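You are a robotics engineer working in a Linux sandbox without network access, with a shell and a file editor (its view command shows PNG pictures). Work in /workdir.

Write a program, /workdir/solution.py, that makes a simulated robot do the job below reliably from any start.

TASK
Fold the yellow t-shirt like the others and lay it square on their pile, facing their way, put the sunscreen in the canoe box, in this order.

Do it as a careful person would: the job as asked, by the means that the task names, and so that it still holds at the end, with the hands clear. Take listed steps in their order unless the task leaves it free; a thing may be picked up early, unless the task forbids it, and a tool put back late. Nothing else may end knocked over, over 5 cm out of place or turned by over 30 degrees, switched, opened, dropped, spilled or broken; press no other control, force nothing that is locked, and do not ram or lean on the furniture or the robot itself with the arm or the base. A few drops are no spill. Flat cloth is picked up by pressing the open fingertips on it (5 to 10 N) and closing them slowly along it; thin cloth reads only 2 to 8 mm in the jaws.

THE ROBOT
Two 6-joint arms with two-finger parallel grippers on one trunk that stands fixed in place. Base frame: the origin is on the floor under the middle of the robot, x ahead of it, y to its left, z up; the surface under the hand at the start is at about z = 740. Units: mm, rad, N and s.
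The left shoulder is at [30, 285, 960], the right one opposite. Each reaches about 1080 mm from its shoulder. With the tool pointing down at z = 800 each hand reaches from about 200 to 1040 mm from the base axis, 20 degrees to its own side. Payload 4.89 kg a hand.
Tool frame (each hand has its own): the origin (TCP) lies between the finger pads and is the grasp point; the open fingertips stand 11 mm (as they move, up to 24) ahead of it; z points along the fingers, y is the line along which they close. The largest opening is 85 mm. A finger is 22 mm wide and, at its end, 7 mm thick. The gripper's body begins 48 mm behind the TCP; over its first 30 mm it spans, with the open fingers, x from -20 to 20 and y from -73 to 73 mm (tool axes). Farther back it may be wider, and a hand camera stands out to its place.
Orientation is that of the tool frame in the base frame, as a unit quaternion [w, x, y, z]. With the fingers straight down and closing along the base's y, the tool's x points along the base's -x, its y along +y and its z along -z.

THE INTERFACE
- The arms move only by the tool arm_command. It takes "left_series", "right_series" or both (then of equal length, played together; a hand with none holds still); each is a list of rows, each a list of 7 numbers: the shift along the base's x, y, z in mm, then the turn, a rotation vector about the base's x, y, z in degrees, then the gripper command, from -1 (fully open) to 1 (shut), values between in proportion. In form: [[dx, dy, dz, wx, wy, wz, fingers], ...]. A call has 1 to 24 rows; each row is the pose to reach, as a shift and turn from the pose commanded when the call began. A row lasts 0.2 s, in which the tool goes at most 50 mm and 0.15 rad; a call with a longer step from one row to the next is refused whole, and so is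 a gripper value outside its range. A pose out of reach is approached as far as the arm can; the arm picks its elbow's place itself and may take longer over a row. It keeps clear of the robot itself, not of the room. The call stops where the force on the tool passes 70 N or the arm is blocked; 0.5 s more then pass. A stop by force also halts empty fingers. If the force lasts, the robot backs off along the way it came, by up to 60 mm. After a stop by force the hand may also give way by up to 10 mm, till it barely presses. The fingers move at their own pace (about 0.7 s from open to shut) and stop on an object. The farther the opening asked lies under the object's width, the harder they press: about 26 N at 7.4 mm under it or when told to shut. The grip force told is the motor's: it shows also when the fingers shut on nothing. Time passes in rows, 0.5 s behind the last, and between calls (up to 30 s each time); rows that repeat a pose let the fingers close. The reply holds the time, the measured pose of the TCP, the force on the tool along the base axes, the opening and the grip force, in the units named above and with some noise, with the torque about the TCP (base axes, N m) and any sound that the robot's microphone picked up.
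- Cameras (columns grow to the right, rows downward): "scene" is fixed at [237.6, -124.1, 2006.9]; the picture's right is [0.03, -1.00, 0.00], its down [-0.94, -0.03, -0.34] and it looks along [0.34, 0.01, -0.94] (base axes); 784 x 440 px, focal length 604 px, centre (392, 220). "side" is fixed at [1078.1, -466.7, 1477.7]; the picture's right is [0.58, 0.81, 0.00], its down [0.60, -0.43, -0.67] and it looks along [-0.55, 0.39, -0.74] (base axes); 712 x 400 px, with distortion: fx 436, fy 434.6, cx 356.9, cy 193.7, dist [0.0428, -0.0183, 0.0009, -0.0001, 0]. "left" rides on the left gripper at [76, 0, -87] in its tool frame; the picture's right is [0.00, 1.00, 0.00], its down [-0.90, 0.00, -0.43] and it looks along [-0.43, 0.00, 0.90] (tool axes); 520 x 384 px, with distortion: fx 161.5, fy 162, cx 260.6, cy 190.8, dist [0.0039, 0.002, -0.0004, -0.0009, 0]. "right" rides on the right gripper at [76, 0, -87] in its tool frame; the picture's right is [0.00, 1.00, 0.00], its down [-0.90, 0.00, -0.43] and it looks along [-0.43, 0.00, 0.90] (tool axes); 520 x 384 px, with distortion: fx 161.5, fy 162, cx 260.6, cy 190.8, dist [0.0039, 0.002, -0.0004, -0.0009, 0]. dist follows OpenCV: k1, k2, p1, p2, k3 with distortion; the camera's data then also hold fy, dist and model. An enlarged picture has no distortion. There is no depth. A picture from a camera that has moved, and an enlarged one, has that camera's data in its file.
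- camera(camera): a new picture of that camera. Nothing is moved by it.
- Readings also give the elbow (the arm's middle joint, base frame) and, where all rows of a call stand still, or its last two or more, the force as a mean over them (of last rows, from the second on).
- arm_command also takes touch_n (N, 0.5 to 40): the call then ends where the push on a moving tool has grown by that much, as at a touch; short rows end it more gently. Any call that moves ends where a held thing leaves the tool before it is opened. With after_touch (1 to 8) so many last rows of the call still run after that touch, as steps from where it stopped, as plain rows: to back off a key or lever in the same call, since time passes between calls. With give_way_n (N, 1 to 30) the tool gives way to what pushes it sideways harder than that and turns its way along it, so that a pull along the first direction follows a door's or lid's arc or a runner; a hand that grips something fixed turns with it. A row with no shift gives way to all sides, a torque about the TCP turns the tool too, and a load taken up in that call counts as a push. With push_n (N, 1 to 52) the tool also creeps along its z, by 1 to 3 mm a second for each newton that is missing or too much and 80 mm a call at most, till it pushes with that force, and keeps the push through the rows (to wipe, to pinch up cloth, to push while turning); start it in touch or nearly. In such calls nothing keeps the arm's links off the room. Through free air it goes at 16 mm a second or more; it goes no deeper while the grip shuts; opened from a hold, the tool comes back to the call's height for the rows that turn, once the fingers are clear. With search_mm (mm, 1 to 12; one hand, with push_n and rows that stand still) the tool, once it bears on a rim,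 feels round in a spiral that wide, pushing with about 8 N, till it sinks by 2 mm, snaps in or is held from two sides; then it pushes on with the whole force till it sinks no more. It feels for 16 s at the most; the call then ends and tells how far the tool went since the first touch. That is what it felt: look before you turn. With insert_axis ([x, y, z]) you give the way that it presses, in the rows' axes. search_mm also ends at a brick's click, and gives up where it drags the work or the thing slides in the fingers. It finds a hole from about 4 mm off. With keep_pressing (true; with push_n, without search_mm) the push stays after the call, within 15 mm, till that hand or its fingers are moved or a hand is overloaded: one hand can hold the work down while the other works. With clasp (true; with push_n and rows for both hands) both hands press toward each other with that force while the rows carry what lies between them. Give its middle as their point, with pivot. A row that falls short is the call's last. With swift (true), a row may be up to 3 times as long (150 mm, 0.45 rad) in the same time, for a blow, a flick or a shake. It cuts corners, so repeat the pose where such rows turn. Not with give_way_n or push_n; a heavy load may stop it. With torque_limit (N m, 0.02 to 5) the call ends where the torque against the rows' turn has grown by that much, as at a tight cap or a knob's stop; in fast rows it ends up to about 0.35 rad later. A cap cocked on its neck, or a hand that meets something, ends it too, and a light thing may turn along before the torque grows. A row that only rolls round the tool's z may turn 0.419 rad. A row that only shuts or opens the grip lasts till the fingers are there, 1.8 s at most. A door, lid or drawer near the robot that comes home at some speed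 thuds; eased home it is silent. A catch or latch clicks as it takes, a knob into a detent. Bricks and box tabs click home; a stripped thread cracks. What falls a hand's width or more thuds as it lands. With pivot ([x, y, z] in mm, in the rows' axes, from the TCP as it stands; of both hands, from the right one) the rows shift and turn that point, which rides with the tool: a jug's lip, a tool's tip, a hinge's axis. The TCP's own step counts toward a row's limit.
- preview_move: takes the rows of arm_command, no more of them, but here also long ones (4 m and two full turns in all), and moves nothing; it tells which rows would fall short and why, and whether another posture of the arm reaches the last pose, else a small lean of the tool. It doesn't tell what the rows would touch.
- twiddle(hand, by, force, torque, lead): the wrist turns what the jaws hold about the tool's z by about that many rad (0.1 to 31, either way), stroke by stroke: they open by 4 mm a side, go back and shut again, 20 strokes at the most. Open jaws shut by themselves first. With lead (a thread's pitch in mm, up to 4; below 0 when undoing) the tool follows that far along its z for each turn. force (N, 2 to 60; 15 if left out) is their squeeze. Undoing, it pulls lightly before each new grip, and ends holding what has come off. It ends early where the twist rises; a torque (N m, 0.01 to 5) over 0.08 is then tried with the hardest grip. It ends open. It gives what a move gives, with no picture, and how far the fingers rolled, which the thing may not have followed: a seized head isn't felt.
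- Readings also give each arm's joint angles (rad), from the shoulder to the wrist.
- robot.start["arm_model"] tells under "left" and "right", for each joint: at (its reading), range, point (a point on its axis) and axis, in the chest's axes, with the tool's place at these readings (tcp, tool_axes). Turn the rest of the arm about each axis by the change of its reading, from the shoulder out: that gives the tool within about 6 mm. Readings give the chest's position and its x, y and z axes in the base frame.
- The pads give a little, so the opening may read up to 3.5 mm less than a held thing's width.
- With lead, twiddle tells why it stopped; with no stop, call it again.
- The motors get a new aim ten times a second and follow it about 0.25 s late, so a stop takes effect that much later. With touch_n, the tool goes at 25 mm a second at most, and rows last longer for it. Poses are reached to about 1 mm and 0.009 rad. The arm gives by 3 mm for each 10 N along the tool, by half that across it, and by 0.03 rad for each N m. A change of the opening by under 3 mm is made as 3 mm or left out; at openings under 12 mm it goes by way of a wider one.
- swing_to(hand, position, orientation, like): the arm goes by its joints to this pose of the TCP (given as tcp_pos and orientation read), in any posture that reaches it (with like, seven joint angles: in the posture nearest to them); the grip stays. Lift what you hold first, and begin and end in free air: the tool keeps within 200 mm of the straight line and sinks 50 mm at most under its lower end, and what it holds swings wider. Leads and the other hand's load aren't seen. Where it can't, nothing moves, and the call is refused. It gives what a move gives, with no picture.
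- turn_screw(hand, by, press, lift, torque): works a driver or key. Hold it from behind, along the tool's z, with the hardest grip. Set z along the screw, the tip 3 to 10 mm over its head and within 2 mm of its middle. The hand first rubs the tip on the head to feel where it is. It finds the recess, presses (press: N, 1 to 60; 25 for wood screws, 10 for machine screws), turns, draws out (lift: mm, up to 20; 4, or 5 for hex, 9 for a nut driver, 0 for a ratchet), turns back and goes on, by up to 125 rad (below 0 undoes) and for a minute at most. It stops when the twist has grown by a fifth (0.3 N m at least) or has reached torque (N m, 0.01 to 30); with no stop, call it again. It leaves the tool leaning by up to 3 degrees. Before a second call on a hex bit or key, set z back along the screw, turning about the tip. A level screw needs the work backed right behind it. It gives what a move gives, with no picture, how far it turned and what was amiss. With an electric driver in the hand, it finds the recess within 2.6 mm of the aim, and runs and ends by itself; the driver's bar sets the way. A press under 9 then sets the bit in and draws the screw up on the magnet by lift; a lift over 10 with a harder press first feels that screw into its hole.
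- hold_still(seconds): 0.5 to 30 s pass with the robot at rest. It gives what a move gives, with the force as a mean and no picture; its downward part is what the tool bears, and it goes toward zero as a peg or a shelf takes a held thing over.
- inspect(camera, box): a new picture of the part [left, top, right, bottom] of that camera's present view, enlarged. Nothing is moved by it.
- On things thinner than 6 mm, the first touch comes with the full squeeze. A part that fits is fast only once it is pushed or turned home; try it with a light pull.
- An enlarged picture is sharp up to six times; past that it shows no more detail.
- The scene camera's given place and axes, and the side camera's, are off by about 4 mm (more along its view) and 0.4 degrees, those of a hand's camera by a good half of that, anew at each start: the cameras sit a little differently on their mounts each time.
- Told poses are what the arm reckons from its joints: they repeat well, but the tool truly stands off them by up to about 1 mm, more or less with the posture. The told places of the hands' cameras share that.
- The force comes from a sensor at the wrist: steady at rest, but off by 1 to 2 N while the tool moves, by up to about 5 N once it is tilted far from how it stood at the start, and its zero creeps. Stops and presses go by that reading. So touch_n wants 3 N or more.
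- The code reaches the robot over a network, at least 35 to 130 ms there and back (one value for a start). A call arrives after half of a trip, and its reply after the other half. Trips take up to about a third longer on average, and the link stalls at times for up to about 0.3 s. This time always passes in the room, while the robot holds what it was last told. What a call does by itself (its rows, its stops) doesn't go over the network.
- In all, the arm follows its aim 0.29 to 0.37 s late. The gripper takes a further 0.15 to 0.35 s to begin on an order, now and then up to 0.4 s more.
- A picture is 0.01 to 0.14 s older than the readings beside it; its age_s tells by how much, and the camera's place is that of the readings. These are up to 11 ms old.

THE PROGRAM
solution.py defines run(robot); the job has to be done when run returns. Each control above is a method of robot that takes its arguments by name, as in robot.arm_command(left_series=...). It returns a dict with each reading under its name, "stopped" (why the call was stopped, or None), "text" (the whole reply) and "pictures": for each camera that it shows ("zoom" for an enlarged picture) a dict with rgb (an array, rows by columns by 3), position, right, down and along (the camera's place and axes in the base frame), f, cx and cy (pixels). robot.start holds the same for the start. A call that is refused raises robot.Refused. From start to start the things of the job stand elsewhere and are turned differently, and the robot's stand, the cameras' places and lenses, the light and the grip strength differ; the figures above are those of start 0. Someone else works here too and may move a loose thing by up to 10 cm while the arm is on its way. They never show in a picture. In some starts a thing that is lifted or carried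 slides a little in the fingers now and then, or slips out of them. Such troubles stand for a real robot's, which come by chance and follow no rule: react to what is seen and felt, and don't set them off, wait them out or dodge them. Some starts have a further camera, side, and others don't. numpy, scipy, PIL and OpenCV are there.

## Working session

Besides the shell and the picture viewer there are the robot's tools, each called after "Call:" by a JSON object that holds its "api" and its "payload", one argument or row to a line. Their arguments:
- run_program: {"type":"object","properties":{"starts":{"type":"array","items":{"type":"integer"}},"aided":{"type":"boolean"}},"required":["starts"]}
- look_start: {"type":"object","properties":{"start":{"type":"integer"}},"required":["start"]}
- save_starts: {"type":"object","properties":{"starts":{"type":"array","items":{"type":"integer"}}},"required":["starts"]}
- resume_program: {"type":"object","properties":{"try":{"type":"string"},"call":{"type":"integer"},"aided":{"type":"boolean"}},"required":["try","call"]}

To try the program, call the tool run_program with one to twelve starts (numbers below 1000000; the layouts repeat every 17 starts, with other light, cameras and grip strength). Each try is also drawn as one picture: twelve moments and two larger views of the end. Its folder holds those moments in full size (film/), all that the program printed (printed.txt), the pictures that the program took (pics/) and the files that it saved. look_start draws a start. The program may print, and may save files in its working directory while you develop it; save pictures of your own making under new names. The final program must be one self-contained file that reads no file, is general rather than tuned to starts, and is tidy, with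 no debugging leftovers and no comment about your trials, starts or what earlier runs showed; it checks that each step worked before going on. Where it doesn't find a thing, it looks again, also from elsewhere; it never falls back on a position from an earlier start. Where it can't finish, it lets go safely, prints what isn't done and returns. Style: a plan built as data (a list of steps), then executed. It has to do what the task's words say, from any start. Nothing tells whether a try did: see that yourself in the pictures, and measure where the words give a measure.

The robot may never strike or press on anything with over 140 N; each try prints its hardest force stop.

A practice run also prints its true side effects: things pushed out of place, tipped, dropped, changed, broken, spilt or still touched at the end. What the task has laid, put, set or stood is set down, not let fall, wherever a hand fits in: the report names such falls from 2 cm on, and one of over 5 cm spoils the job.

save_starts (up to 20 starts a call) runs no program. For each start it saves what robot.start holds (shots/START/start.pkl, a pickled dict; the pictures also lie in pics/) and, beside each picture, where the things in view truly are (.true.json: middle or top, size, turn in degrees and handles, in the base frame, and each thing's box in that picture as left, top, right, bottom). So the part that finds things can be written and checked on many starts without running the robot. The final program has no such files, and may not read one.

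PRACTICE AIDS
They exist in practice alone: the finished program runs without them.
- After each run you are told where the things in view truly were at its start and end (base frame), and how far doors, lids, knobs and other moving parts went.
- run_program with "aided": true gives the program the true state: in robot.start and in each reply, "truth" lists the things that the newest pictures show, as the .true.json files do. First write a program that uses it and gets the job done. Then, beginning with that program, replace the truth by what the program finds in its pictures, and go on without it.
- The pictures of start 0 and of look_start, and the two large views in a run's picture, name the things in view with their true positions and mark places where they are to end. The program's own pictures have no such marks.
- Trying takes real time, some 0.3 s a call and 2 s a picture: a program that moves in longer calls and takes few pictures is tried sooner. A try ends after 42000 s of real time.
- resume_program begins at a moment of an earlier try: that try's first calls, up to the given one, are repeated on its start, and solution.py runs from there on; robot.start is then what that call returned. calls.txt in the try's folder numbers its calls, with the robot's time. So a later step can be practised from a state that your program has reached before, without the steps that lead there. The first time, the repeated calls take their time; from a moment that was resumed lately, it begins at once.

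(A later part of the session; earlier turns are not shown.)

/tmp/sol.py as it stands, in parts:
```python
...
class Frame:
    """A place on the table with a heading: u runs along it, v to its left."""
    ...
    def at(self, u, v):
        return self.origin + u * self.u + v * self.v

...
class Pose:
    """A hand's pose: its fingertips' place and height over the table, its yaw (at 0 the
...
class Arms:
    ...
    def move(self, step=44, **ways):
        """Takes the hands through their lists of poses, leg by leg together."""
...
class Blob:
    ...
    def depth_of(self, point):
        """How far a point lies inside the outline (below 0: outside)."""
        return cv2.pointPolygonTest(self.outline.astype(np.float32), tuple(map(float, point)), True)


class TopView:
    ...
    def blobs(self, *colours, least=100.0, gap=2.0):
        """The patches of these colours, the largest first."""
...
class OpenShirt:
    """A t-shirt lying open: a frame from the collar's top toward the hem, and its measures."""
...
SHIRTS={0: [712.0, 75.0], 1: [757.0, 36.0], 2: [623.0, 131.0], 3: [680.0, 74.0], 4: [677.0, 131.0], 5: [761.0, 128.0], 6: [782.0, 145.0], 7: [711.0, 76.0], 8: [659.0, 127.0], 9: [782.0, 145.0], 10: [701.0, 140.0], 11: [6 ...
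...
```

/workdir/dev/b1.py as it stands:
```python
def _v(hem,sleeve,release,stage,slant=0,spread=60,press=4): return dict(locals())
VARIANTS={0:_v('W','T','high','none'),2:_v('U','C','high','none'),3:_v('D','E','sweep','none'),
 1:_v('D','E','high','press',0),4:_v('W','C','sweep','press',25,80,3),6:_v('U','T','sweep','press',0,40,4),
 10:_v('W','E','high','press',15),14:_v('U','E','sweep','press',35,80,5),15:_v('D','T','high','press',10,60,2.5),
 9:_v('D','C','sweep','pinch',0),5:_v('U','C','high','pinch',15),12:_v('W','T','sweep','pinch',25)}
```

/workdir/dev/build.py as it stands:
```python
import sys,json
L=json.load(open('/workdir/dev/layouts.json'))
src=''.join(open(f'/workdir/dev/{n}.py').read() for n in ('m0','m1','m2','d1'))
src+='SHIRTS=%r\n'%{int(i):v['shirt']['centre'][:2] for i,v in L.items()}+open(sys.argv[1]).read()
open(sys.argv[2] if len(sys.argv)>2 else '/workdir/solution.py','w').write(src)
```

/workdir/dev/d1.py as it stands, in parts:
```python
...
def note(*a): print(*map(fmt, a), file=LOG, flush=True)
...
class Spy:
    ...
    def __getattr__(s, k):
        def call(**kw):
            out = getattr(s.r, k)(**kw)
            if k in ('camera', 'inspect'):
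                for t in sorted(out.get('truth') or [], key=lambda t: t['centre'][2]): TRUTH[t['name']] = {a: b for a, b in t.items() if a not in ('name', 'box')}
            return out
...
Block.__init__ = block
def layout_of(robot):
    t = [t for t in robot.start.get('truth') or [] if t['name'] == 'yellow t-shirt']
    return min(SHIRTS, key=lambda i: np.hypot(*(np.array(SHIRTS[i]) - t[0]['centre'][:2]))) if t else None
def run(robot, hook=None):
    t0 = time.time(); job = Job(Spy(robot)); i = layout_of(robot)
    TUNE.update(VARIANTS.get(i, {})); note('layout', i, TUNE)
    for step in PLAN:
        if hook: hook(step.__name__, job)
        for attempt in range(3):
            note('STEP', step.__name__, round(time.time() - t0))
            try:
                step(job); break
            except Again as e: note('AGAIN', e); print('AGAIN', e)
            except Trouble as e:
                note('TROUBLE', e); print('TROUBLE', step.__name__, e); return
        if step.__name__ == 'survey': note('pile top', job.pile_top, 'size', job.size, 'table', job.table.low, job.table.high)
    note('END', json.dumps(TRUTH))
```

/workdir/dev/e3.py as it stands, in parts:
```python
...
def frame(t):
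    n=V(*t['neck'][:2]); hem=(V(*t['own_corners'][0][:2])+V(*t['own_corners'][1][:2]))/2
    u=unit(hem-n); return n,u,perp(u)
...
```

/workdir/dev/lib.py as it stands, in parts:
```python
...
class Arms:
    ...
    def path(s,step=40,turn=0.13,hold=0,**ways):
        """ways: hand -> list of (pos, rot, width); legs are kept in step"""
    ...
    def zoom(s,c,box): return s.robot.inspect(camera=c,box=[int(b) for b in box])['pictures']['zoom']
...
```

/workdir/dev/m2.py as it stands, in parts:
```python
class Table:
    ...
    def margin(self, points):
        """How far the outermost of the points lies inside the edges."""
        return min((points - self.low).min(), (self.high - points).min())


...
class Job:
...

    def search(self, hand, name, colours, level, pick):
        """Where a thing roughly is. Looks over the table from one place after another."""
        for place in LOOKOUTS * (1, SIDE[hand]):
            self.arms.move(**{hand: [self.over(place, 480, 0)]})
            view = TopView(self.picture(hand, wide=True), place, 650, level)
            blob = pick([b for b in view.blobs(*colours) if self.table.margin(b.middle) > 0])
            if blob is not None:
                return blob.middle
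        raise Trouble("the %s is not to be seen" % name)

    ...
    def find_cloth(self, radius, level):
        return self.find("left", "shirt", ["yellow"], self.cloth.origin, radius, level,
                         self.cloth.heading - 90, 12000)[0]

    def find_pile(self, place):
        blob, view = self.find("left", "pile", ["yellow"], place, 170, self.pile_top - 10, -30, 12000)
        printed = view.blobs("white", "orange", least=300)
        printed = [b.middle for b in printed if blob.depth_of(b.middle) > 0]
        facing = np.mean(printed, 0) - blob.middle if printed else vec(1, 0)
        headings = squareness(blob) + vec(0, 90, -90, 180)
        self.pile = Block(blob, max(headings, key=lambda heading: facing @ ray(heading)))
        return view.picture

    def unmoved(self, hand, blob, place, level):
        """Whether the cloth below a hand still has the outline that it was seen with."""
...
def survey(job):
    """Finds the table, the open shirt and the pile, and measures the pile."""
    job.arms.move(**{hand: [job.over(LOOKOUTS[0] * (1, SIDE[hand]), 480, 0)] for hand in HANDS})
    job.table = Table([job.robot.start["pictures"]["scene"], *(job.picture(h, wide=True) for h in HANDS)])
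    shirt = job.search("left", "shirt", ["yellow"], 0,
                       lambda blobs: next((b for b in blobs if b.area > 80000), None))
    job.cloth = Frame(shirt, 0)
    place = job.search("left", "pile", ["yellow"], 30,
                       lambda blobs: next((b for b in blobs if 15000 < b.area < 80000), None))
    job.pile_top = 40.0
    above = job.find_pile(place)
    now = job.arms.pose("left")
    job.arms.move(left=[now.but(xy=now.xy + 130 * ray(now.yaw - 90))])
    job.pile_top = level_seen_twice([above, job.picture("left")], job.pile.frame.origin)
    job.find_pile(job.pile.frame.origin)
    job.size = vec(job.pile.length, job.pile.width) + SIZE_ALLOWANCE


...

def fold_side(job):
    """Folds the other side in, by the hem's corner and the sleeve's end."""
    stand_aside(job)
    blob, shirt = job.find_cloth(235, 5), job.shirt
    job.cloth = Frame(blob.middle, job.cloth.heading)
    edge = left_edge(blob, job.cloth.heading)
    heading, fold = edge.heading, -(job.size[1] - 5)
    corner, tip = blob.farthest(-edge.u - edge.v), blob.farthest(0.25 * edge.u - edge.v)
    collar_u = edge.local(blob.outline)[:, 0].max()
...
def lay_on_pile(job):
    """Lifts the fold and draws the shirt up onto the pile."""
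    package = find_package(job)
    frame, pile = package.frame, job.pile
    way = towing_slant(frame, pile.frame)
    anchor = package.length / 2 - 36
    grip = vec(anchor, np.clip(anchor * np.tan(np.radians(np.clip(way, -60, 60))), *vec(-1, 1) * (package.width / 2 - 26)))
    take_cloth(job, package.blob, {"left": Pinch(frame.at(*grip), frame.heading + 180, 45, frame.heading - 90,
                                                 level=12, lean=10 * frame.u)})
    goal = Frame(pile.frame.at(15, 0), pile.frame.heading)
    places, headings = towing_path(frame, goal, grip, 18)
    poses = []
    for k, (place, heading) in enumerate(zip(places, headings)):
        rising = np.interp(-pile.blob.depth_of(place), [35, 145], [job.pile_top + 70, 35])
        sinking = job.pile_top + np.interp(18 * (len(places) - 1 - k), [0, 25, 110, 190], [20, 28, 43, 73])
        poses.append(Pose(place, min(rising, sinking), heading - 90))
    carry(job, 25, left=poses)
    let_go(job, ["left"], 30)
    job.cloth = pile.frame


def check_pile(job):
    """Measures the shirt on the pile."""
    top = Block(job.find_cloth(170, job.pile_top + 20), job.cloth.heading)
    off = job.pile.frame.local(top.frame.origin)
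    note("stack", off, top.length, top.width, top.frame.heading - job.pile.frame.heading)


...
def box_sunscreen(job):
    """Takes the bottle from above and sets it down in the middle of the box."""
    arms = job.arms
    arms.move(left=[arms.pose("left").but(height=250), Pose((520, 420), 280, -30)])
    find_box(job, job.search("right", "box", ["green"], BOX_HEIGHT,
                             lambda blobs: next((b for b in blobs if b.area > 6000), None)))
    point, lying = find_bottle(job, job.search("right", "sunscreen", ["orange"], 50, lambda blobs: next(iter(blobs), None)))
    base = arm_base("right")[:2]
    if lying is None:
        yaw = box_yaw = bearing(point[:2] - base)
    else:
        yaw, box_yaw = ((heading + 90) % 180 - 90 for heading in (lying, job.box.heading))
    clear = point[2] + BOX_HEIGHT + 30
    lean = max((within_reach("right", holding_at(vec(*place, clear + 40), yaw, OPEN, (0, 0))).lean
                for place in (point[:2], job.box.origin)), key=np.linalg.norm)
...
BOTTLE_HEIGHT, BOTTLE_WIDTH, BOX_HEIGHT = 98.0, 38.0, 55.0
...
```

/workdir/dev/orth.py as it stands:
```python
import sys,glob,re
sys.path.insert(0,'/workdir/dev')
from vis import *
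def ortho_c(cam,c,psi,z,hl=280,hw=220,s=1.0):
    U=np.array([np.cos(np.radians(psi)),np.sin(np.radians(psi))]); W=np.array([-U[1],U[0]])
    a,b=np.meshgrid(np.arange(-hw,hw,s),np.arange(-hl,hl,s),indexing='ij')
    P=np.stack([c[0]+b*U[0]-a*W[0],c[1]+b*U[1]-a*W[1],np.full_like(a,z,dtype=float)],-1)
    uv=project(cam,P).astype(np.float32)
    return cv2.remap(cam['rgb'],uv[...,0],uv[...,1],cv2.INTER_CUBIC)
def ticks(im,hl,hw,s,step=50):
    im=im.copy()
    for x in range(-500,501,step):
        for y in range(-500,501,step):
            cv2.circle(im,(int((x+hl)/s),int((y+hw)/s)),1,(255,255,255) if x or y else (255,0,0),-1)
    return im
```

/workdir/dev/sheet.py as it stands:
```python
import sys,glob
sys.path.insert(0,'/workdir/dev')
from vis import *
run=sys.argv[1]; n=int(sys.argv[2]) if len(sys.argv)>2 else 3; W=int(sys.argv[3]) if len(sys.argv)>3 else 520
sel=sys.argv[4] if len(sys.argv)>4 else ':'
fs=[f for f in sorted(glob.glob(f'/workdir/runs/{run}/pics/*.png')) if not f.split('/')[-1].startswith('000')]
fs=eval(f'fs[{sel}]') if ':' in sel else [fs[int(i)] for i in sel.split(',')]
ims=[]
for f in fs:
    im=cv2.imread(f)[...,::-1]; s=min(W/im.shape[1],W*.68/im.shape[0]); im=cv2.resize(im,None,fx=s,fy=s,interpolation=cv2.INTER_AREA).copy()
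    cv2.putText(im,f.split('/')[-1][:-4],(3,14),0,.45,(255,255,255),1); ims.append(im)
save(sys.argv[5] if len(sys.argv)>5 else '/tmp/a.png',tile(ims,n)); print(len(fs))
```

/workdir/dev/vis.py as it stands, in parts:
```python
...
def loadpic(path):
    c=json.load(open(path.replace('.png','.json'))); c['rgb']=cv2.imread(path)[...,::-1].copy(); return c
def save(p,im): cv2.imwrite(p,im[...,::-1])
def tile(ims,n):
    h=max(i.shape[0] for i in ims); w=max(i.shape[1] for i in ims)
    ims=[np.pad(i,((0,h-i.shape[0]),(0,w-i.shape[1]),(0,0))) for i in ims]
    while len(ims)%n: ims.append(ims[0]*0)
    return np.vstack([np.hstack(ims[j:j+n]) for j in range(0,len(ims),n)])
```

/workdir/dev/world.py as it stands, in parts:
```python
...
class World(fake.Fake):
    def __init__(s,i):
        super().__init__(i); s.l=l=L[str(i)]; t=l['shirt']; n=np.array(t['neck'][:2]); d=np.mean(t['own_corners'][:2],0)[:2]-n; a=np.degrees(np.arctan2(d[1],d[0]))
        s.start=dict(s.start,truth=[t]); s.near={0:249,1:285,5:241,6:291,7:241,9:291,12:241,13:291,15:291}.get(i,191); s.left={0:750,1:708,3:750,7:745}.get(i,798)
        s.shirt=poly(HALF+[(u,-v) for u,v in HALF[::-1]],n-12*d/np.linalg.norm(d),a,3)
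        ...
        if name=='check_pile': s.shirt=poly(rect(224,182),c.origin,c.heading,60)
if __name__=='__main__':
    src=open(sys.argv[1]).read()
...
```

```bash
cd /workdir; python - <<'E'
s=open('/workdir/dev/d1.py').read()
s=s.replace("sorted(out.get('truth') or [], key=lambda t: t['centre'][2])","sorted([t for t in out.get('truth') or [] if 'centre' in t], key=lambda t: t['centre'][2])")
a=s.index('def layout_of'); b=s.index('def run(')
s=s[:a]+'''def layout_of(robot):
    T = {t['name']: t for t in robot.start.get('truth') or [] if 'centre' in t and 'folded' not in t['name']}
    return min(SHIRTS, key=lambda i: sum(np.hypot(*(np.array(c) - T[k]['centre'][:2])) for k, c in SHIRTS[i].items() if k in T)) if T else None
'''+s[b:]
s=s.replace('''print('TROUBLE', step.__name__, e); return
''','''print('TROUBLE', step.__name__, e); return
            except Exception as e:
                import traceback; note(traceback.format_exc()); print('CRASH', step.__name__, repr(e)[:200]); return
''')
open('/workdir/dev/d1.py','w').write(s)
s=open('/workdir/dev/build.py').read()
s=s.replace("v['shirt']['centre'][:2] for","{v[k]['name']:v[k]['centre'][:2] for k in ('shirt','box','bottle')} for")
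open('/workdir/dev/build.py','w').write(s)
s=open('/workdir/dev/world.py').read()
s=s.replace("truth=[t])","truth=[t,l['box']])")
open('/workdir/dev/world.py','w').write(s)
E
cat > dev/b0.py <<'E'
VARIANTS={}
def peek(job):
    blob=job.find_cloth(300,3); s=OpenShirt(blob); note('shirt',s.frame.origin,s.frame.heading,s.length,s.half_hem,s.half_span,s.tip_u,s.lopsided)
    hem=s.frame.at(s.length-16,100); job.arms.move(left=[Pose(hem,79,-165,36)]); note('unmoved',job.unmoved('left',blob,hem,4))
PLAN=[survey,peek,box_sunscreen]
E
python dev/build.py dev/b0.py
```

```text
(no output)
```

Call:
{"api": "run_program", "payload": {
  "starts": [15],
  "aided": true
}}

```text
start 15: the program ran to its end; ended at 101 s after 74 calls; force stops 0; side effects: none; picture: runs/012_start15/film.png
truly, at the start (base frame, mm): yellow t-shirt middle [778.0, 130.0, 742.0], its own corners (two of the hem, then the upper outer ends) [[1003.0, -45.0, 742.0], [1015.0, 288.0, 742.0], [672.0, 387.0, 743.0], [654.0, -118.0, 743.0]], the middle of its top edge [575.0, 138.0, 742.0], 100% lying open; sunscreen middle [800.0, -82.0, 789.0], turned 87.0 degrees; camp box top [928.0, -329.0, 744.0], turned 95.0 degrees; folded yellow t-shirt middle [742.0, 559.0, 771.0], turned 103.0 degrees; canoe box middle [928.0, -329.0, 767.0], turned 95.0 degrees; folded yellow t-shirt middle [743.0, 550.0, 750.0], turned 100.0 degrees
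truly, at the end (base frame, mm): yellow t-shirt middle [778.0, 130.0, 742.0], its own corners (two of the hem, then the upper outer ends) [[1003.0, -45.0, 742.0], [1015.0, 288.0, 742.0], [672.0, 387.0, 743.0], [654.0, -118.0, 743.0]], the middle of its top edge [575.0, 138.0, 742.0], 100% lying open; sunscreen middle [800.0, -82.0, 789.0], turned 87.0 degrees; camp box top [928.0, -329.0, 744.0], turned 95.0 degrees; folded yellow t-shirt middle [742.0, 559.0, 771.0], turned 103.0 degrees; folded yellow t-shirt middle [743.0, 550.0, 750.0], turned 100.0 degrees
AGAIN the fingers did not get hold of the sunscreen
AGAIN the fingers did not get hold of the sunscreen
AGAIN the fingers did not get hold of the sunscreen
```

```bash
cd /workdir; head -48 runs/012_start15/log.txt | cut -c1-220; python dev/sheet.py 012_start15 5 380 :16 /tmp/a.png
```

```text
layout 15 {'hem': 'W', 'sleeve': 'T', 'release': 'high', 'stage': 'press', 'slant': 0, 'spread': 60, 'press': 4}
STEP survey 0
  t=1.5   | l (677 269) h369 y0 F[0, 0, 0] w85.2 g0 | r (678 -269) h368 y0 F[0, 0, 0] w85.2 g0 
  t=2.8   | l (677 270) h369 y0 F[0, 0, 0] w85.2 g0 
  t=3.8   | l (677 270) h368 y0 F[0, 0, 0] w85.2 g0 
  t=6.5   | l (781 532) h216 y-30 F[0, 0, -1] w85.2 g0 
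FOUND pile [744.8, 558.0] 36922 {"centre": [742.0, 559.0, 771.0], "size": [189.0, 229.0, 21.0], "yaw": 103.0, "tilt": 0, "foot_top_z": [761.0, 782.0]}
  block [742.5, 557.4] 13.6 220.9 178.4
  t=7.9   | l (715 420) h216 y-30 F[0, 0, 0] w85.2 g0 
  t=9.6   | l (780 536) h211 y-30 F[0, 0, 0] w85.2 g0 
FOUND pile [744.9, 557.3] 38071 {"centre": [742.0, 559.0, 771.0], "size": [189.0, 229.0, 21.0], "yaw": 103.0, "tilt": 0, "foot_top_z": [761.0, 782.0]}
  block [742.5, 556.7] 13.7 224.3 181.2
pile top 35.0 size [229.3, 185.2] table [285.0, -498.5] [1043.2, 793.0]
STEP peek 10
  t=12.7   | l (740 103) h416 y-90 F[0, 0, 0] w85.2 g0 
FOUND shirt [784.1, 129.8] 156376 {"centre": [778.0, 130.0, 742.0], "corners": [[672.0, 387.0, 743.0], [654.0, -118.0, 743.0], [1003.0, -45.0, 742.0], [1015.0, 288.0, 742.0]], "top_z": 748.0, "own_corners": [[1003.0, -45
shirt [561.8, 141.8] -2.8 445.1 162.8 256.2 110.7 1.0
  t=15.8   | l (995 221) h79 y-164 F[1, 0, 1] w36.4 g0 
unmoved True
STEP box_sunscreen 14
  t=21.3   | l (519 419) h279 y-29 F[0, 0, 0] w36.4 g0 
  t=22.2   | r (677 -270) h369 y0 F[0, 0, 0] w85.2 g0 
  t=23.8   | r (847 -269) h369 y0 F[0, 1, 1] w85.2 g0 
  t=26.5   | r (966 -330) h206 y0 F[0, 0, 1] w85.2 g0 
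FOUND box [927.3, -328.8] 16170 {"centre": [928.0, -329.0, 767.0], "size": [150.0, 110.0, 55.0], "yaw": 95.0, "tilt": 0, "foot_top_z": [740.0, 795.0]}
  t=29.8   | r (678 -270) h367 y0 F[0, 0, 0] w85.2 g0 
  t=33.6   | r (775 89) h171 y0 F[0, 0, 0] w85.2 g0 
FOUND sunscreen [729.3, 120.4] 634 {"centre": [800.0, -82.0, 789.0], "size": [38.0, 38.0, 98.0], "yaw": 87.0, "tilt": 0, "foot_top_z": [740.0, 838.0]}
  t=35.8   | r (804 120) h147 y0 F[0, 0, 1] w85.2 g0 
  t=36.8   | r (791 125) h148 y0 F[1, 0, 0] w85.2 g0 
  t=38.8   | r (698 128) h127 y41 F[-1, -1, 0] w85.2 g0 
  t=40.2   | r (697 129) h38 y40 F[0, 0, 1] w85.2 g0 
  t=42.7   | r (697 129) h38 y40 F[0, 0, 0] w0.0 g26 
  t=45.6   | r (698 129) h103 y40 F[0, 0, 0] w85.2 g0 
AGAIN the fingers did not get hold of the sunscreen
STEP box_sunscreen 36
  t=46.6   | l (520 419) h280 y-30 F[-1, 0, 0] w36.4 g0 
  t=49.7   | r (677 -269) h369 y0 F[0, 1, 0] w85.2 g0 
  t=52.2   | r (847 -270) h369 y0 F[0, 0, 0] w85.2 g0 
  t=54.9   | r (965 -329) h206 y0 F[0, 0, 0] w85.2 g0 
FOUND box [927.3, -328.7] 16175 {"centre": [928.0, -329.0, 767.0], "size": [150.0, 110.0, 55.0], "yaw": 95.0, "tilt": 0, "foot_top_z": [740.0, 795.0]}
  t=58.2   | r (679 -270) h368 y0 F[0, 0, 0] w85.2 g0 
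  t=61.9   | r (774 87) h170 y0 F[0, 1, 0] w85.2 g0 
FOUND sunscreen [728.9, 119.6] 633 {"centre": [800.0, -82.0, 789.0], "size": [38.0, 38.0, 98.0], "yaw": 87.0, "tilt": 0, "foot_top_z": [740.0, 838.0]}
  t=64.0   | r (804 121) h148 y0 F[0, 0, 1] w85.2 g0 
  t=64.9   | r (791 125) h149 y0 F[0, 0, 0] w85.2 g0 
  t=66.9   | r (698 129) h128 y40 F[0, 0, 0] w85.2 g0 
  t=68.4   | r (698 128) h37 y40 F[0, 0, 1] w85.2 g0 
16
```

View /tmp/a.png

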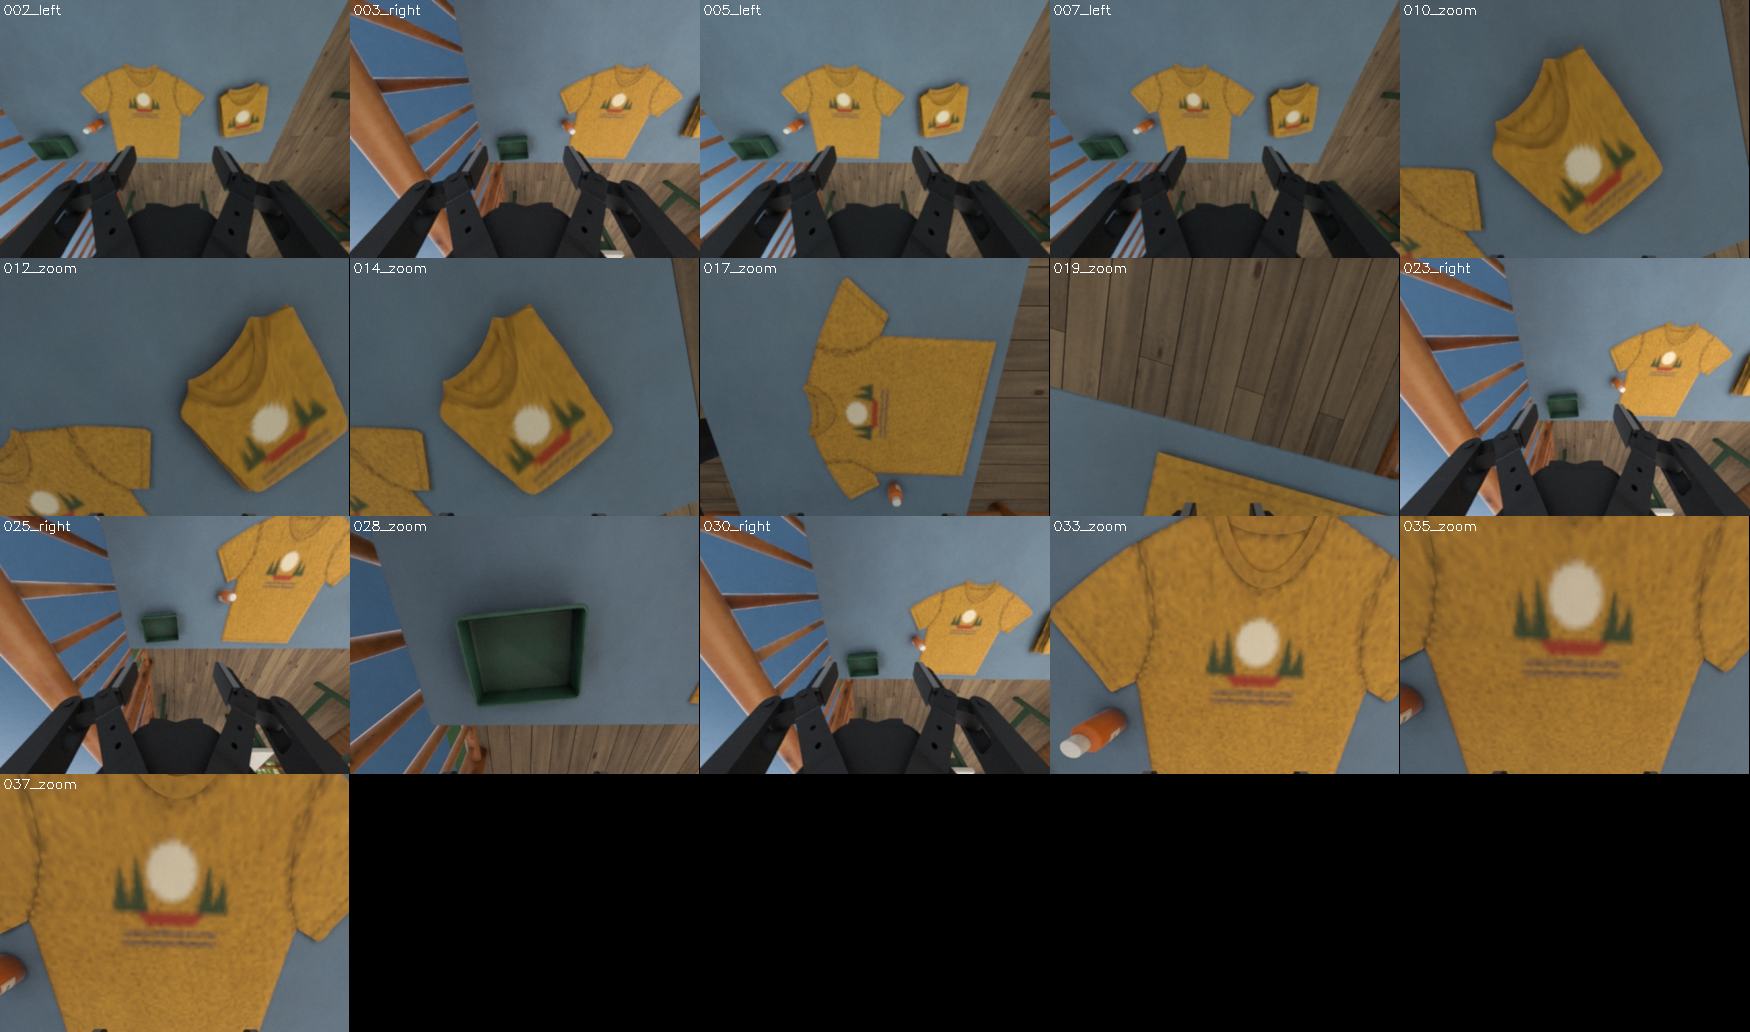

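```bash
cd /workdir; python - <<'E'
s=open('/workdir/dev/m2.py').read()
s=s.replace('''            blob = pick([b for b in view.blobs(*colours) if self.table.margin(b.middle) > 0])
            if blob is not None:
                return blob.middle
''','''            cloths = [] if colour == "yellow" else view.blobs("yellow")
            for blob in view.blobs(colour):
                printed = any(cloth.depth_of(blob.middle) > 15 for cloth in cloths)
                if areas[0] < blob.area < areas[1] and self.table.margin(blob.middle) > 0 and not printed:
                    return blob.middle
''').replace("def search(self, hand, name, colours, level, pick):","def search(self, hand, name, colour, level, areas):")
s=s.replace('''    shirt = job.search("left", "shirt", ["yellow"], 0,
                       lambda blobs: next((b for b in blobs if b.area > 80000), None))
    job.cloth = Frame(shirt, 0)
    place = job.search("left", "pile", ["yellow"], 30,
                       lambda blobs: next((b for b in blobs if 15000 < b.area < 80000), None))
''','''    job.cloth = Frame(job.search("left", "shirt", "yellow", 0, (80000, 300000)), 0)
    place = job.search("left", "pile", "yellow", 30, (15000, 80000))
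''')
s=s.replace('''job.search("right", "box", ["green"], BOX_HEIGHT,
                             lambda blobs: next((b for b in blobs if b.area > 6000), None)))''','''job.search("right", "box", "green", BOX_HEIGHT, (6000, 40000)))''')
s=s.replace('''job.search("right", "sunscreen", ["orange"], 50, lambda blobs: next(iter(blobs), None))''','''job.search("right", "sunscreen", "orange", 50, (150, 6000))''')
s=s.replace("170, self.pile_top - 10, -30","170, self.pile_top - 6, -30").replace("job.pile_top = 40.0","job.pile_top = 36.0")
s=s.replace("[job.pile_top + 70, 35]","[job.pile_top + 76, 35]").replace("[20, 28, 43, 73]","[26, 34, 49, 79]").replace("job.pile_top + 20), job","job.pile_top + 26), job")
open('/workdir/dev/m2.py','w').write(s)
E
python dev/build.py dev/b1.py /tmp/sol.py && python dev/world.py /tmp/sol.py 0,6,9 | grep -v from | tr -d '\n'; head -1 /tmp/log.txt; python dev/build.py dev/b1.py
```

```text
0   t=122   {}6   t=139   {}9   t=143   {}layout 9 {'hem': 'D', 'sleeve': 'C', 'release': 'sweep', 'stage': 'pinch', 'slant': 0, 'spread': 60, 'press': 4}
```

Call:
{"api": "run_program", "payload": {
  "starts": [0,2,3,1,4,6,10,14,15,9,5,12],
  "aided": true
}}

```text
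start 0: the program ran to its end; ended at 109 s after 52 calls; force stops 0; side effects: camp tee is still touched; picture: runs/013_start0/film.png
truly, at the start (base frame, mm): yellow t-shirt middle [712.0, 75.0, 742.0], its own corners (two of the hem, then the upper outer ends) [[932.0, -106.0, 742.0], [954.0, 226.0, 742.0], [614.0, 335.0, 743.0], [581.0, -169.0, 743.0]], the middle of its top edge [509.0, 89.0, 742.0], 100% lying open; sunscreen middle [809.0, -384.0, 789.0], turned 96.0 degrees; camp box top [642.0, -328.0, 744.0], turned 67.0 degrees; canoe box middle [642.0, -328.0, 767.0], turned 67.0 degrees; folded yellow t-shirt middle [720.0, 508.0, 771.0], turned 103.0 degrees; folded yellow t-shirt middle [721.0, 499.0, 750.0], turned 100.0 degrees
truly, at the end (base frame, mm): yellow t-shirt middle [417.0, 238.0, 763.0], its own corners (two of the hem, then the upper outer ends) [[318.0, 216.0, 751.0], [339.0, 277.0, 752.0], [370.0, 191.0, 785.0], [397.0, 170.0, 749.0]], the middle of its top edge [386.0, 241.0, 832.0], 24% lying open; sunscreen middle [809.0, -384.0, 789.0], turned 96.0 degrees; camp box top [642.0, -328.0, 744.0], turned 67.0 degrees; folded yellow t-shirt middle [720.0, 508.0, 771.0], turned 103.0 degrees; folded yellow t-shirt middle [721.0, 499.0, 750.0], turned 100.0 degrees
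TROUBLE fold_in_half the shirt slipped from the fingers

start 2: the program ran to its end; ended at 214 s after 104 calls; force stops 0; side effects: none; picture: runs/013_start2/film.png
truly, at the start (base frame, mm): yellow t-shirt middle [623.0, 131.0, 742.0], its own corners (two of the hem, then the upper outer ends) [[851.0, -40.0, 742.0], [858.0, 293.0, 742.0], [513.0, 386.0, 743.0], [503.0, -119.0, 743.0]], the middle of its top edge [420.0, 135.0, 742.0], 100% lying open; sunscreen middle [871.0, -297.0, 789.0], turned -50.0 degrees; camp box top [648.0, -282.0, 744.0], turned 84.0 degrees; folded yellow t-shirt middle [732.0, 560.0, 771.0], turned 109.0 degrees; folded yellow t-shirt middle [734.0, 554.0, 750.0], turned 106.0 degrees
truly, at the end (base frame, mm): yellow t-shirt middle [756.0, 555.0, 794.0], its own corners (two of the hem, then the upper outer ends) [[698.0, 519.0, 795.0], [692.0, 546.0, 788.0], [723.0, 493.0, 806.0], [780.0, 467.0, 790.0]], the middle of its top edge [645.0, 499.0, 783.0], 27% lying open; sunscreen middle [649.0, -282.0, 793.0], turned -50.0 degrees; camp box top [648.0, -282.0, 744.0], turned 84.0 degrees; canoe box middle [648.0, -282.0, 767.0], turned 84.0 degrees; folded yellow t-shirt middle [732.0, 560.0, 771.0], turned 109.0 degrees; folded yellow t-shirt middle [734.0, 554.0, 750.0], turned 106.0 degrees
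AGAIN the fingers did not get hold of the shirt

start 3: the program ran to its end; ended at 178 s after 92 calls; force stops 0; side effects: none; picture: runs/013_start3/film.png
truly, at the start (base frame, mm): yellow t-shirt middle [680.0, 74.0, 742.0], its own corners (two of the hem, then the upper outer ends) [[928.0, -66.0, 742.0], [892.0, 265.0, 742.0], [539.0, 313.0, 743.0], [593.0, -189.0, 743.0]], the middle of its top edge [478.0, 52.0, 742.0], 100% lying open; sunscreen middle [845.0, -298.0, 789.0], turned -3.0 degrees; camp box top [583.0, -265.0, 744.0], turned 168.0 degrees; canoe box middle [583.0, -265.0, 767.0], turned 168.0 degrees; folded yellow t-shirt middle [666.0, 519.0, 771.0], turned 98.0 degrees; folded yellow t-shirt middle [666.0, 511.0, 750.0], turned 95.0 degrees
truly, at the end (base frame, mm): yellow t-shirt middle [689.0, 519.0, 795.0], its own corners (two of the hem, then the upper outer ends) [[613.0, 479.0, 792.0], [597.0, 528.0, 790.0], [662.0, 453.0, 800.0], [731.0, 487.0, 797.0]], the middle of its top edge [576.0, 493.0, 783.0], 25% lying open; sunscreen middle [583.0, -264.0, 793.0], turned -3.0 degrees; camp box top [583.0, -265.0, 744.0], turned 168.0 degrees; canoe box middle [583.0, -265.0, 767.0], turned 168.0 degrees; folded yellow t-shirt middle [666.0, 520.0, 771.0], turned 98.0 degrees; folded yellow t-shirt middle [666.0, 511.0, 750.0], turned 95.0 degrees

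start 1: the program ran to its end; ended at 21 s after 23 calls; force stops 0; side effects: none; picture: runs/013_start1/film.png
truly, at the start (base frame, mm): yellow t-shirt middle [757.0, 36.0, 742.0], its own corners (two of the hem, then the upper outer ends) [[993.0, -125.0, 742.0], [984.0, 208.0, 742.0], [636.0, 285.0, 743.0], [649.0, -219.0, 743.0]], the middle of its top edge [554.0, 31.0, 742.0], 100% lying open; sunscreen middle [861.0, -320.0, 789.0], turned 175.0 degrees; camp box top [640.0, -336.0, 744.0], turned 116.0 degrees; canoe box middle [640.0, -336.0, 767.0], turned 116.0 degrees
truly, at the end (base frame, mm): yellow t-shirt middle [757.0, 36.0, 742.0], its own corners (two of the hem, then the upper outer ends) [[993.0, -125.0, 742.0], [984.0, 208.0, 742.0], [636.0, 285.0, 743.0], [649.0, -219.0, 743.0]], the middle of its top edge [554.0, 31.0, 742.0], 100% lying open; sunscreen middle [861.0, -320.0, 789.0], turned 175.0 degrees; camp box top [640.0, -336.0, 744.0], turned 116.0 degrees; canoe box middle [640.0, -336.0, 767.0], turned 116.0 degrees
TROUBLE turn_over the shirt is not to be seen whole

start 4: the program ran to its end; ended at 174 s after 97 calls; force stops 0; side effects: none; picture: runs/013_start4/film.png
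truly, at the start (base frame, mm): yellow t-shirt middle [677.0, 131.0, 742.0], its own corners (two of the hem, then the upper outer ends) [[900.0, -46.0, 742.0], [916.0, 286.0, 742.0], [575.0, 389.0, 743.0], [550.0, -115.0, 743.0]], the middle of its top edge [474.0, 141.0, 742.0], 100% lying open; sunscreen middle [798.0, -317.0, 789.0], turned -120.0 degrees; camp box top [640.0, -203.0, 744.0], turned 79.0 degrees; canoe box middle [640.0, -203.0, 767.0], turned 79.0 degrees; folded yellow t-shirt middle [686.0, 573.0, 771.0], turned 77.0 degrees; folded yellow t-shirt middle [687.0, 572.0, 750.0], turned 75.0 degrees
truly, at the end (base frame, mm): yellow t-shirt middle [703.0, 567.0, 794.0], its own corners (two of the hem, then the upper outer ends) [[609.0, 558.0, 790.0], [635.0, 600.0, 788.0], [647.0, 534.0, 804.0], [685.0, 490.0, 797.0]], the middle of its top edge [589.0, 587.0, 783.0], 27% lying open; sunscreen middle [639.0, -204.0, 793.0], turned -120.0 degrees; camp box top [640.0, -203.0, 744.0], turned 79.0 degrees; canoe box middle [640.0, -203.0, 767.0], turned 79.0 degrees; folded yellow t-shirt middle [686.0, 573.0, 771.0], turned 77.0 degrees; folded yellow t-shirt middle [687.0, 572.0, 750.0], turned 75.0 degrees

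start 6: the program ran to its end; ended at 137 s after 71 calls; force stops 0; side effects: camp pile is still touched; picture: runs/013_start6/film.png
truly, at the start (base frame, mm): yellow t-shirt middle [782.0, 145.0, 742.0], its own corners (two of the hem, then the upper outer ends) [[1013.0, -22.0, 742.0], [1013.0, 311.0, 742.0], [667.0, 397.0, 743.0], [667.0, -107.0, 743.0]], the middle of its top edge [579.0, 145.0, 742.0], 100% lying open; sunscreen middle [866.0, -50.0, 789.0], turned -96.0 degrees; camp box top [793.0, -311.0, 744.0], turned 137.0 degrees; canoe box middle [793.0, -311.0, 767.0], turned 137.0 degrees
truly, at the end (base frame, mm): yellow t-shirt middle [452.0, 314.0, 755.0], its own corners (two of the hem, then the upper outer ends) [[390.0, 319.0, 760.0], [384.0, 346.0, 749.0], [388.0, 270.0, 767.0], [448.0, 231.0, 749.0]], the middle of its top edge [332.0, 317.0, 742.0], 26% lying open; sunscreen middle [866.0, -50.0, 789.0], turned -96.0 degrees; camp box top [793.0, -311.0, 744.0], turned 137.0 degrees; folded yellow t-shirt middle [846.0, 556.0, 767.0], turned 73.0 degrees; folded yellow t-shirt middle [848.0, 552.0, 750.0], turned 70.0 degrees; canoe box middle [793.0, -311.0, 767.0], turned 137.0 degrees
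TROUBLE lay_on_pile the left hand did not get through (it fell short)

start 10: the program ran to its end; ended at 130 s after 69 calls; force stops 0; side effects: camp pile is still touched; picture: runs/013_start10/film.png
truly, at the start (base frame, mm): yellow t-shirt middle [701.0, 140.0, 742.0], its own corners (two of the hem, then the upper outer ends) [[927.0, -34.0, 742.0], [938.0, 299.0, 742.0], [595.0, 396.0, 743.0], [578.0, -108.0, 743.0]], the middle of its top edge [498.0, 147.0, 742.0], 100% lying open; sunscreen middle [830.0, -222.0, 789.0], turned 8.0 degrees; camp box top [686.0, -182.0, 744.0], turned 99.0 degrees; canoe box middle [686.0, -182.0, 767.0], turned 99.0 degrees; folded yellow t-shirt middle [708.0, 589.0, 771.0], turned 62.0 degrees; folded yellow t-shirt middle [710.0, 581.0, 750.0], turned 60.0 degrees
truly, at the end (base frame, mm): yellow t-shirt middle [407.0, 308.0, 755.0], its own corners (two of the hem, then the upper outer ends) [[312.0, 309.0, 747.0], [331.0, 345.0, 747.0], [365.0, 270.0, 762.0], [428.0, 241.0, 754.0]], the middle of its top edge [291.0, 298.0, 749.0], 25% lying open; sunscreen middle [830.0, -222.0, 789.0], turned 8.0 degrees; camp box top [686.0, -182.0, 744.0], turned 99.0 degrees; folded yellow t-shirt middle [710.0, 581.0, 750.0], turned 60.0 degrees; folded yellow t-shirt middle [708.0, 589.0, 767.0], turned 62.0 degrees; canoe box middle [686.0, -182.0, 767.0], turned 99.0 degrees
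TROUBLE lay_on_pile the left hand did not get through (it fell short)

start 14: the program ran to its end; ended at 183 s after 98 calls; force stops 0; side effects: none; picture: runs/013_start14/film.png
truly, at the start (base frame, mm): yellow t-shirt middle [621.0, 131.0, 742.0], its own corners (two of the hem, then the upper outer ends) [[853.0, -35.0, 742.0], [852.0, 298.0, 742.0], [505.0, 383.0, 743.0], [507.0, -122.0, 743.0]], the middle of its top edge [418.0, 130.0, 742.0], 100% lying open; sunscreen middle [790.0, -114.0, 789.0], turned 151.0 degrees; camp box top [562.0, -265.0, 744.0], turned 116.0 degrees; canoe box middle [562.0, -265.0, 767.0], turned 116.0 degrees
truly, at the end (base frame, mm): yellow t-shirt middle [762.0, 587.0, 796.0], its own corners (two of the hem, then the upper outer ends) [[683.0, 609.0, 794.0], [712.0, 646.0, 791.0], [692.0, 568.0, 808.0], [765.0, 557.0, 790.0]], the middle of its top edge [660.0, 641.0, 781.0], 23% lying open; sunscreen middle [561.0, -266.0, 793.0], turned 151.0 degrees; camp box top [562.0, -265.0, 744.0], turned 116.0 degrees; canoe box middle [562.0, -265.0, 767.0], turned 116.0 degrees; folded yellow t-shirt middle [758.0, 578.0, 771.0], turned 58.0 degrees; folded yellow t-shirt middle [754.0, 569.0, 750.0], turned 60.0 degrees

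start 15: the program ran to its end; ended at 186 s after 100 calls; force stops 0; side effects: none; picture: runs/013_start15/film.png
truly, at the start (base frame, mm): yellow t-shirt middle [778.0, 130.0, 742.0], its own corners (two of the hem, then the upper outer ends) [[1003.0, -45.0, 742.0], [1015.0, 288.0, 742.0], [672.0, 387.0, 743.0], [654.0, -118.0, 743.0]], the middle of its top edge [575.0, 138.0, 742.0], 100% lying open; sunscreen middle [800.0, -82.0, 789.0], turned 87.0 degrees; camp box top [928.0, -329.0, 744.0], turned 95.0 degrees; folded yellow t-shirt middle [742.0, 559.0, 771.0], turned 103.0 degrees; canoe box middle [928.0, -329.0, 767.0], turned 95.0 degrees; folded yellow t-shirt middle [743.0, 550.0, 750.0], turned 100.0 degrees
truly, at the end (base frame, mm): yellow t-shirt middle [768.0, 552.0, 795.0], its own corners (two of the hem, then the upper outer ends) [[699.0, 510.0, 793.0], [694.0, 543.0, 788.0], [729.0, 492.0, 807.0], [788.0, 482.0, 801.0]], the middle of its top edge [659.0, 512.0, 783.0], 26% lying open; sunscreen middle [927.0, -329.0, 793.0], turned 87.0 degrees; camp box top [928.0, -329.0, 744.0], turned 95.0 degrees; canoe box middle [928.0, -329.0, 767.0], turned 95.0 degrees; folded yellow t-shirt middle [742.0, 559.0, 771.0], turned 103.0 degrees; folded yellow t-shirt middle [743.0, 550.0, 750.0], turned 100.0 degrees

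start 9: the program ran to its end; ended at 183 s after 98 calls; force stops 0; side effects: none; picture: runs/013_start9/film.png
truly, at the start (base frame, mm): yellow t-shirt middle [782.0, 145.0, 742.0], its own corners (two of the hem, then the upper outer ends) [[1013.0, -22.0, 742.0], [1013.0, 311.0, 742.0], [667.0, 397.0, 743.0], [667.0, -107.0, 743.0]], the middle of its top edge [579.0, 145.0, 742.0], 100% lying open; sunscreen middle [878.0, -295.0, 789.0], turned 168.0 degrees; camp box top [702.0, -264.0, 744.0], turned 80.0 degrees; canoe box middle [702.0, -264.0, 767.0], turned 80.0 degrees
truly, at the end (base frame, mm): yellow t-shirt middle [757.0, 529.0, 794.0], its own corners (two of the hem, then the upper outer ends) [[690.0, 509.0, 790.0], [697.0, 564.0, 791.0], [704.0, 484.0, 805.0], [720.0, 447.0, 794.0]], the middle of its top edge [659.0, 565.0, 764.0], 25% lying open; sunscreen middle [703.0, -262.0, 793.0], turned 168.0 degrees; camp box top [702.0, -264.0, 744.0], turned 80.0 degrees; canoe box middle [702.0, -264.0, 767.0], turned 80.0 degrees; folded yellow t-shirt middle [787.0, 532.0, 771.0], turned 76.0 degrees; folded yellow t-shirt middle [763.0, 536.0, 750.0], turned 73.0 degrees

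start 5: the program ran to its end; ended at 212 s after 111 calls; force stops 0; side effects: none; picture: runs/013_start5/film.png
truly, at the start (base frame, mm): yellow t-shirt middle [761.0, 128.0, 742.0], its own corners (two of the hem, then the upper outer ends) [[992.0, -39.0, 742.0], [993.0, 294.0, 742.0], [647.0, 381.0, 743.0], [646.0, -124.0, 743.0]], the middle of its top edge [558.0, 128.0, 742.0], 100% lying open; sunscreen middle [857.0, -145.0, 789.0], turned 126.0 degrees; camp box top [749.0, -275.0, 744.0], turned 82.0 degrees; canoe box middle [749.0, -275.0, 767.0], turned 82.0 degrees
truly, at the end (base frame, mm): yellow t-shirt middle [836.0, 568.0, 796.0], its own corners (two of the hem, then the upper outer ends) [[763.0, 531.0, 798.0], [750.0, 584.0, 792.0], [793.0, 523.0, 811.0], [822.0, 522.0, 791.0]], the middle of its top edge [727.0, 571.0, 783.0], 23% lying open; sunscreen middle [749.0, -273.0, 793.0], turned 126.0 degrees; camp box top [749.0, -275.0, 744.0], turned 82.0 degrees; canoe box middle [749.0, -275.0, 767.0], turned 82.0 degrees; folded yellow t-shirt middle [829.0, 572.0, 771.0], turned 85.0 degrees; folded yellow t-shirt middle [825.0, 573.0, 750.0], turned 82.0 degrees
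AGAIN the fingers did not get hold of the shirt

start 12: the program ran to its end; ended at 173 s after 97 calls; force stops 0; side effects: none; picture: runs/013_start12/film.png
truly, at the start (base frame, mm): yellow t-shirt middle [752.0, 120.0, 742.0], its own corners (two of the hem, then the upper outer ends) [[975.0, -58.0, 742.0], [992.0, 275.0, 742.0], [650.0, 378.0, 743.0], [625.0, -126.0, 743.0]], the middle of its top edge [549.0, 131.0, 742.0], 100% lying open; sunscreen middle [898.0, -146.0, 789.0], turned -101.0 degrees; camp box top [782.0, -200.0, 744.0], turned 93.0 degrees; canoe box middle [782.0, -200.0, 767.0], turned 93.0 degrees; folded yellow t-shirt middle [749.0, 552.0, 771.0], turned 81.0 degrees; folded yellow t-shirt middle [751.0, 554.0, 750.0], turned 78.0 degrees
truly, at the end (base frame, mm): yellow t-shirt middle [766.0, 545.0, 795.0], its own corners (two of the hem, then the upper outer ends) [[677.0, 533.0, 792.0], [700.0, 575.0, 788.0], [710.0, 501.0, 807.0], [724.0, 524.0, 799.0]], the middle of its top edge [650.0, 560.0, 783.0], 27% lying open; sunscreen middle [780.0, -198.0, 793.0], turned -99.0 degrees; camp box top [782.0, -200.0, 744.0], turned 93.0 degrees; canoe box middle [782.0, -200.0, 767.0], turned 93.0 degrees; folded yellow t-shirt middle [749.0, 552.0, 771.0], turned 81.0 degrees; folded yellow t-shirt middle [751.0, 554.0, 750.0], turned 78.0 degrees
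```

```bash
cd /workdir
cat > dev/stage.py <<'E'
"""rectified stage pictures of a batch: python dev/stage.py RUN stage [starts] -> /tmp/a.png"""
import sys,glob,re,json
sys.path.insert(0,'/workdir/dev')
from orth import *
def founds(d):
    """(step, name, middle, truth, picture) for each FOUND line"""
    out=[]; step=None; t=0
    calls=[(int(m[1]),float(m[2])) for m in (re.match(r'\s*(\d+)\D+?([\d.]+)',l) for l in open(d+'/calls.txt')) if m]
    pics=[(int(f.split('/')[-1][:3]),f) for f in sorted(glob.glob(d+'/pics/*zoom.png'))]; T=dict(calls)
    for l in open(d+'/log.txt'):
        if l.startswith('STEP'): step=l.split()[1]
        m=re.match(r'\s+t=([\d.]+)',l)
        if m: t=float(m[1])
        m=re.match(r'FOUND (\w+) (\[.*?\]) \d+ (.*)',l)
        if m:
            f=next((f for n,f in pics if T.get(n,0)>=t-.05),None)
            out.append((step,m[1],json.loads(m[2]),json.loads(m[3]),f))
    return out
if __name__=='__main__':
    run,stage=sys.argv[1:3]; ims=[]
    ds=sorted(glob.glob(f'/workdir/runs/{run}_start*'),key=lambda d:int(d.split('start')[1]))
    if len(sys.argv)>3 and sys.argv[3]!='all': ds=[f'/workdir/runs/{run}_start{s}' for s in sys.argv[3].split(',')]
    z,hl,hw,s,n={'fold_side':(745,260,190,1.1,4),'fold_in_half':(750,250,125,.8,3),'line_up':(762,150,130,.7,4),'lay_on_pile':(762,150,130,.7,4),'check_pile':(805,160,140,.7,4)}[stage]
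    for d in ds:
        F=founds(d); f=[x for x in F if x[0]==stage and x[1]=='shirt']
        if not f: continue
        f=f[0]; c,psi=f[2],-12; P=[x for x in F if x[1]=='pile' and x[3]]
        if stage=='check_pile' and P: c,psi=P[-1][3]['centre'][:2],P[-1][3]['yaw']-90
        im=ticks(ortho_c(loadpic(f[4]),c,psi,z,hl,hw,s),hl,hw,s)
        if stage=='check_pile': cv2.rectangle(im,(int((hl-114.5)/s),int((hw-94.5)/s)),(int((hl+114.5)/s),int((hw+94.5)/s)),(255,0,255),1)
        v=re.search(r'\{.*\}',open(d+'/log.txt').readline()); v=' '.join(str(x) for x in eval(v[0]).values()) if v else ''
        cv2.putText(im,d.split('start')[1]+' '+v[:44]+(' z%d'%f[3]['top_z'] if f[3] else ''),(3,14),0,.42,(255,255,255),1); ims.append(im)
    save(sys.argv[4] if len(sys.argv)>4 else '/tmp/a.png',tile(ims,n))
E
head -5 runs/013_start3/calls.txt | cut -c1-150; python dev/stage.py 013 fold_side all /tmp/a.png; python dev/stage.py 013 fold_in_half all /tmp/b.png; grep STEP runs/013_start3/log.txt
```

```text
1 1.8 s arm_command
2 1.9 s camera
3 2.0 s camera
4 3.4 s arm_command
5 3.5 s camera
STEP survey 0
STEP turn_over 12
STEP fold_side 503
STEP fold_in_half 944
STEP line_up 1265
STEP lay_on_pile 1273
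STEP check_pile 1561
STEP box_sunscreen 1563
```

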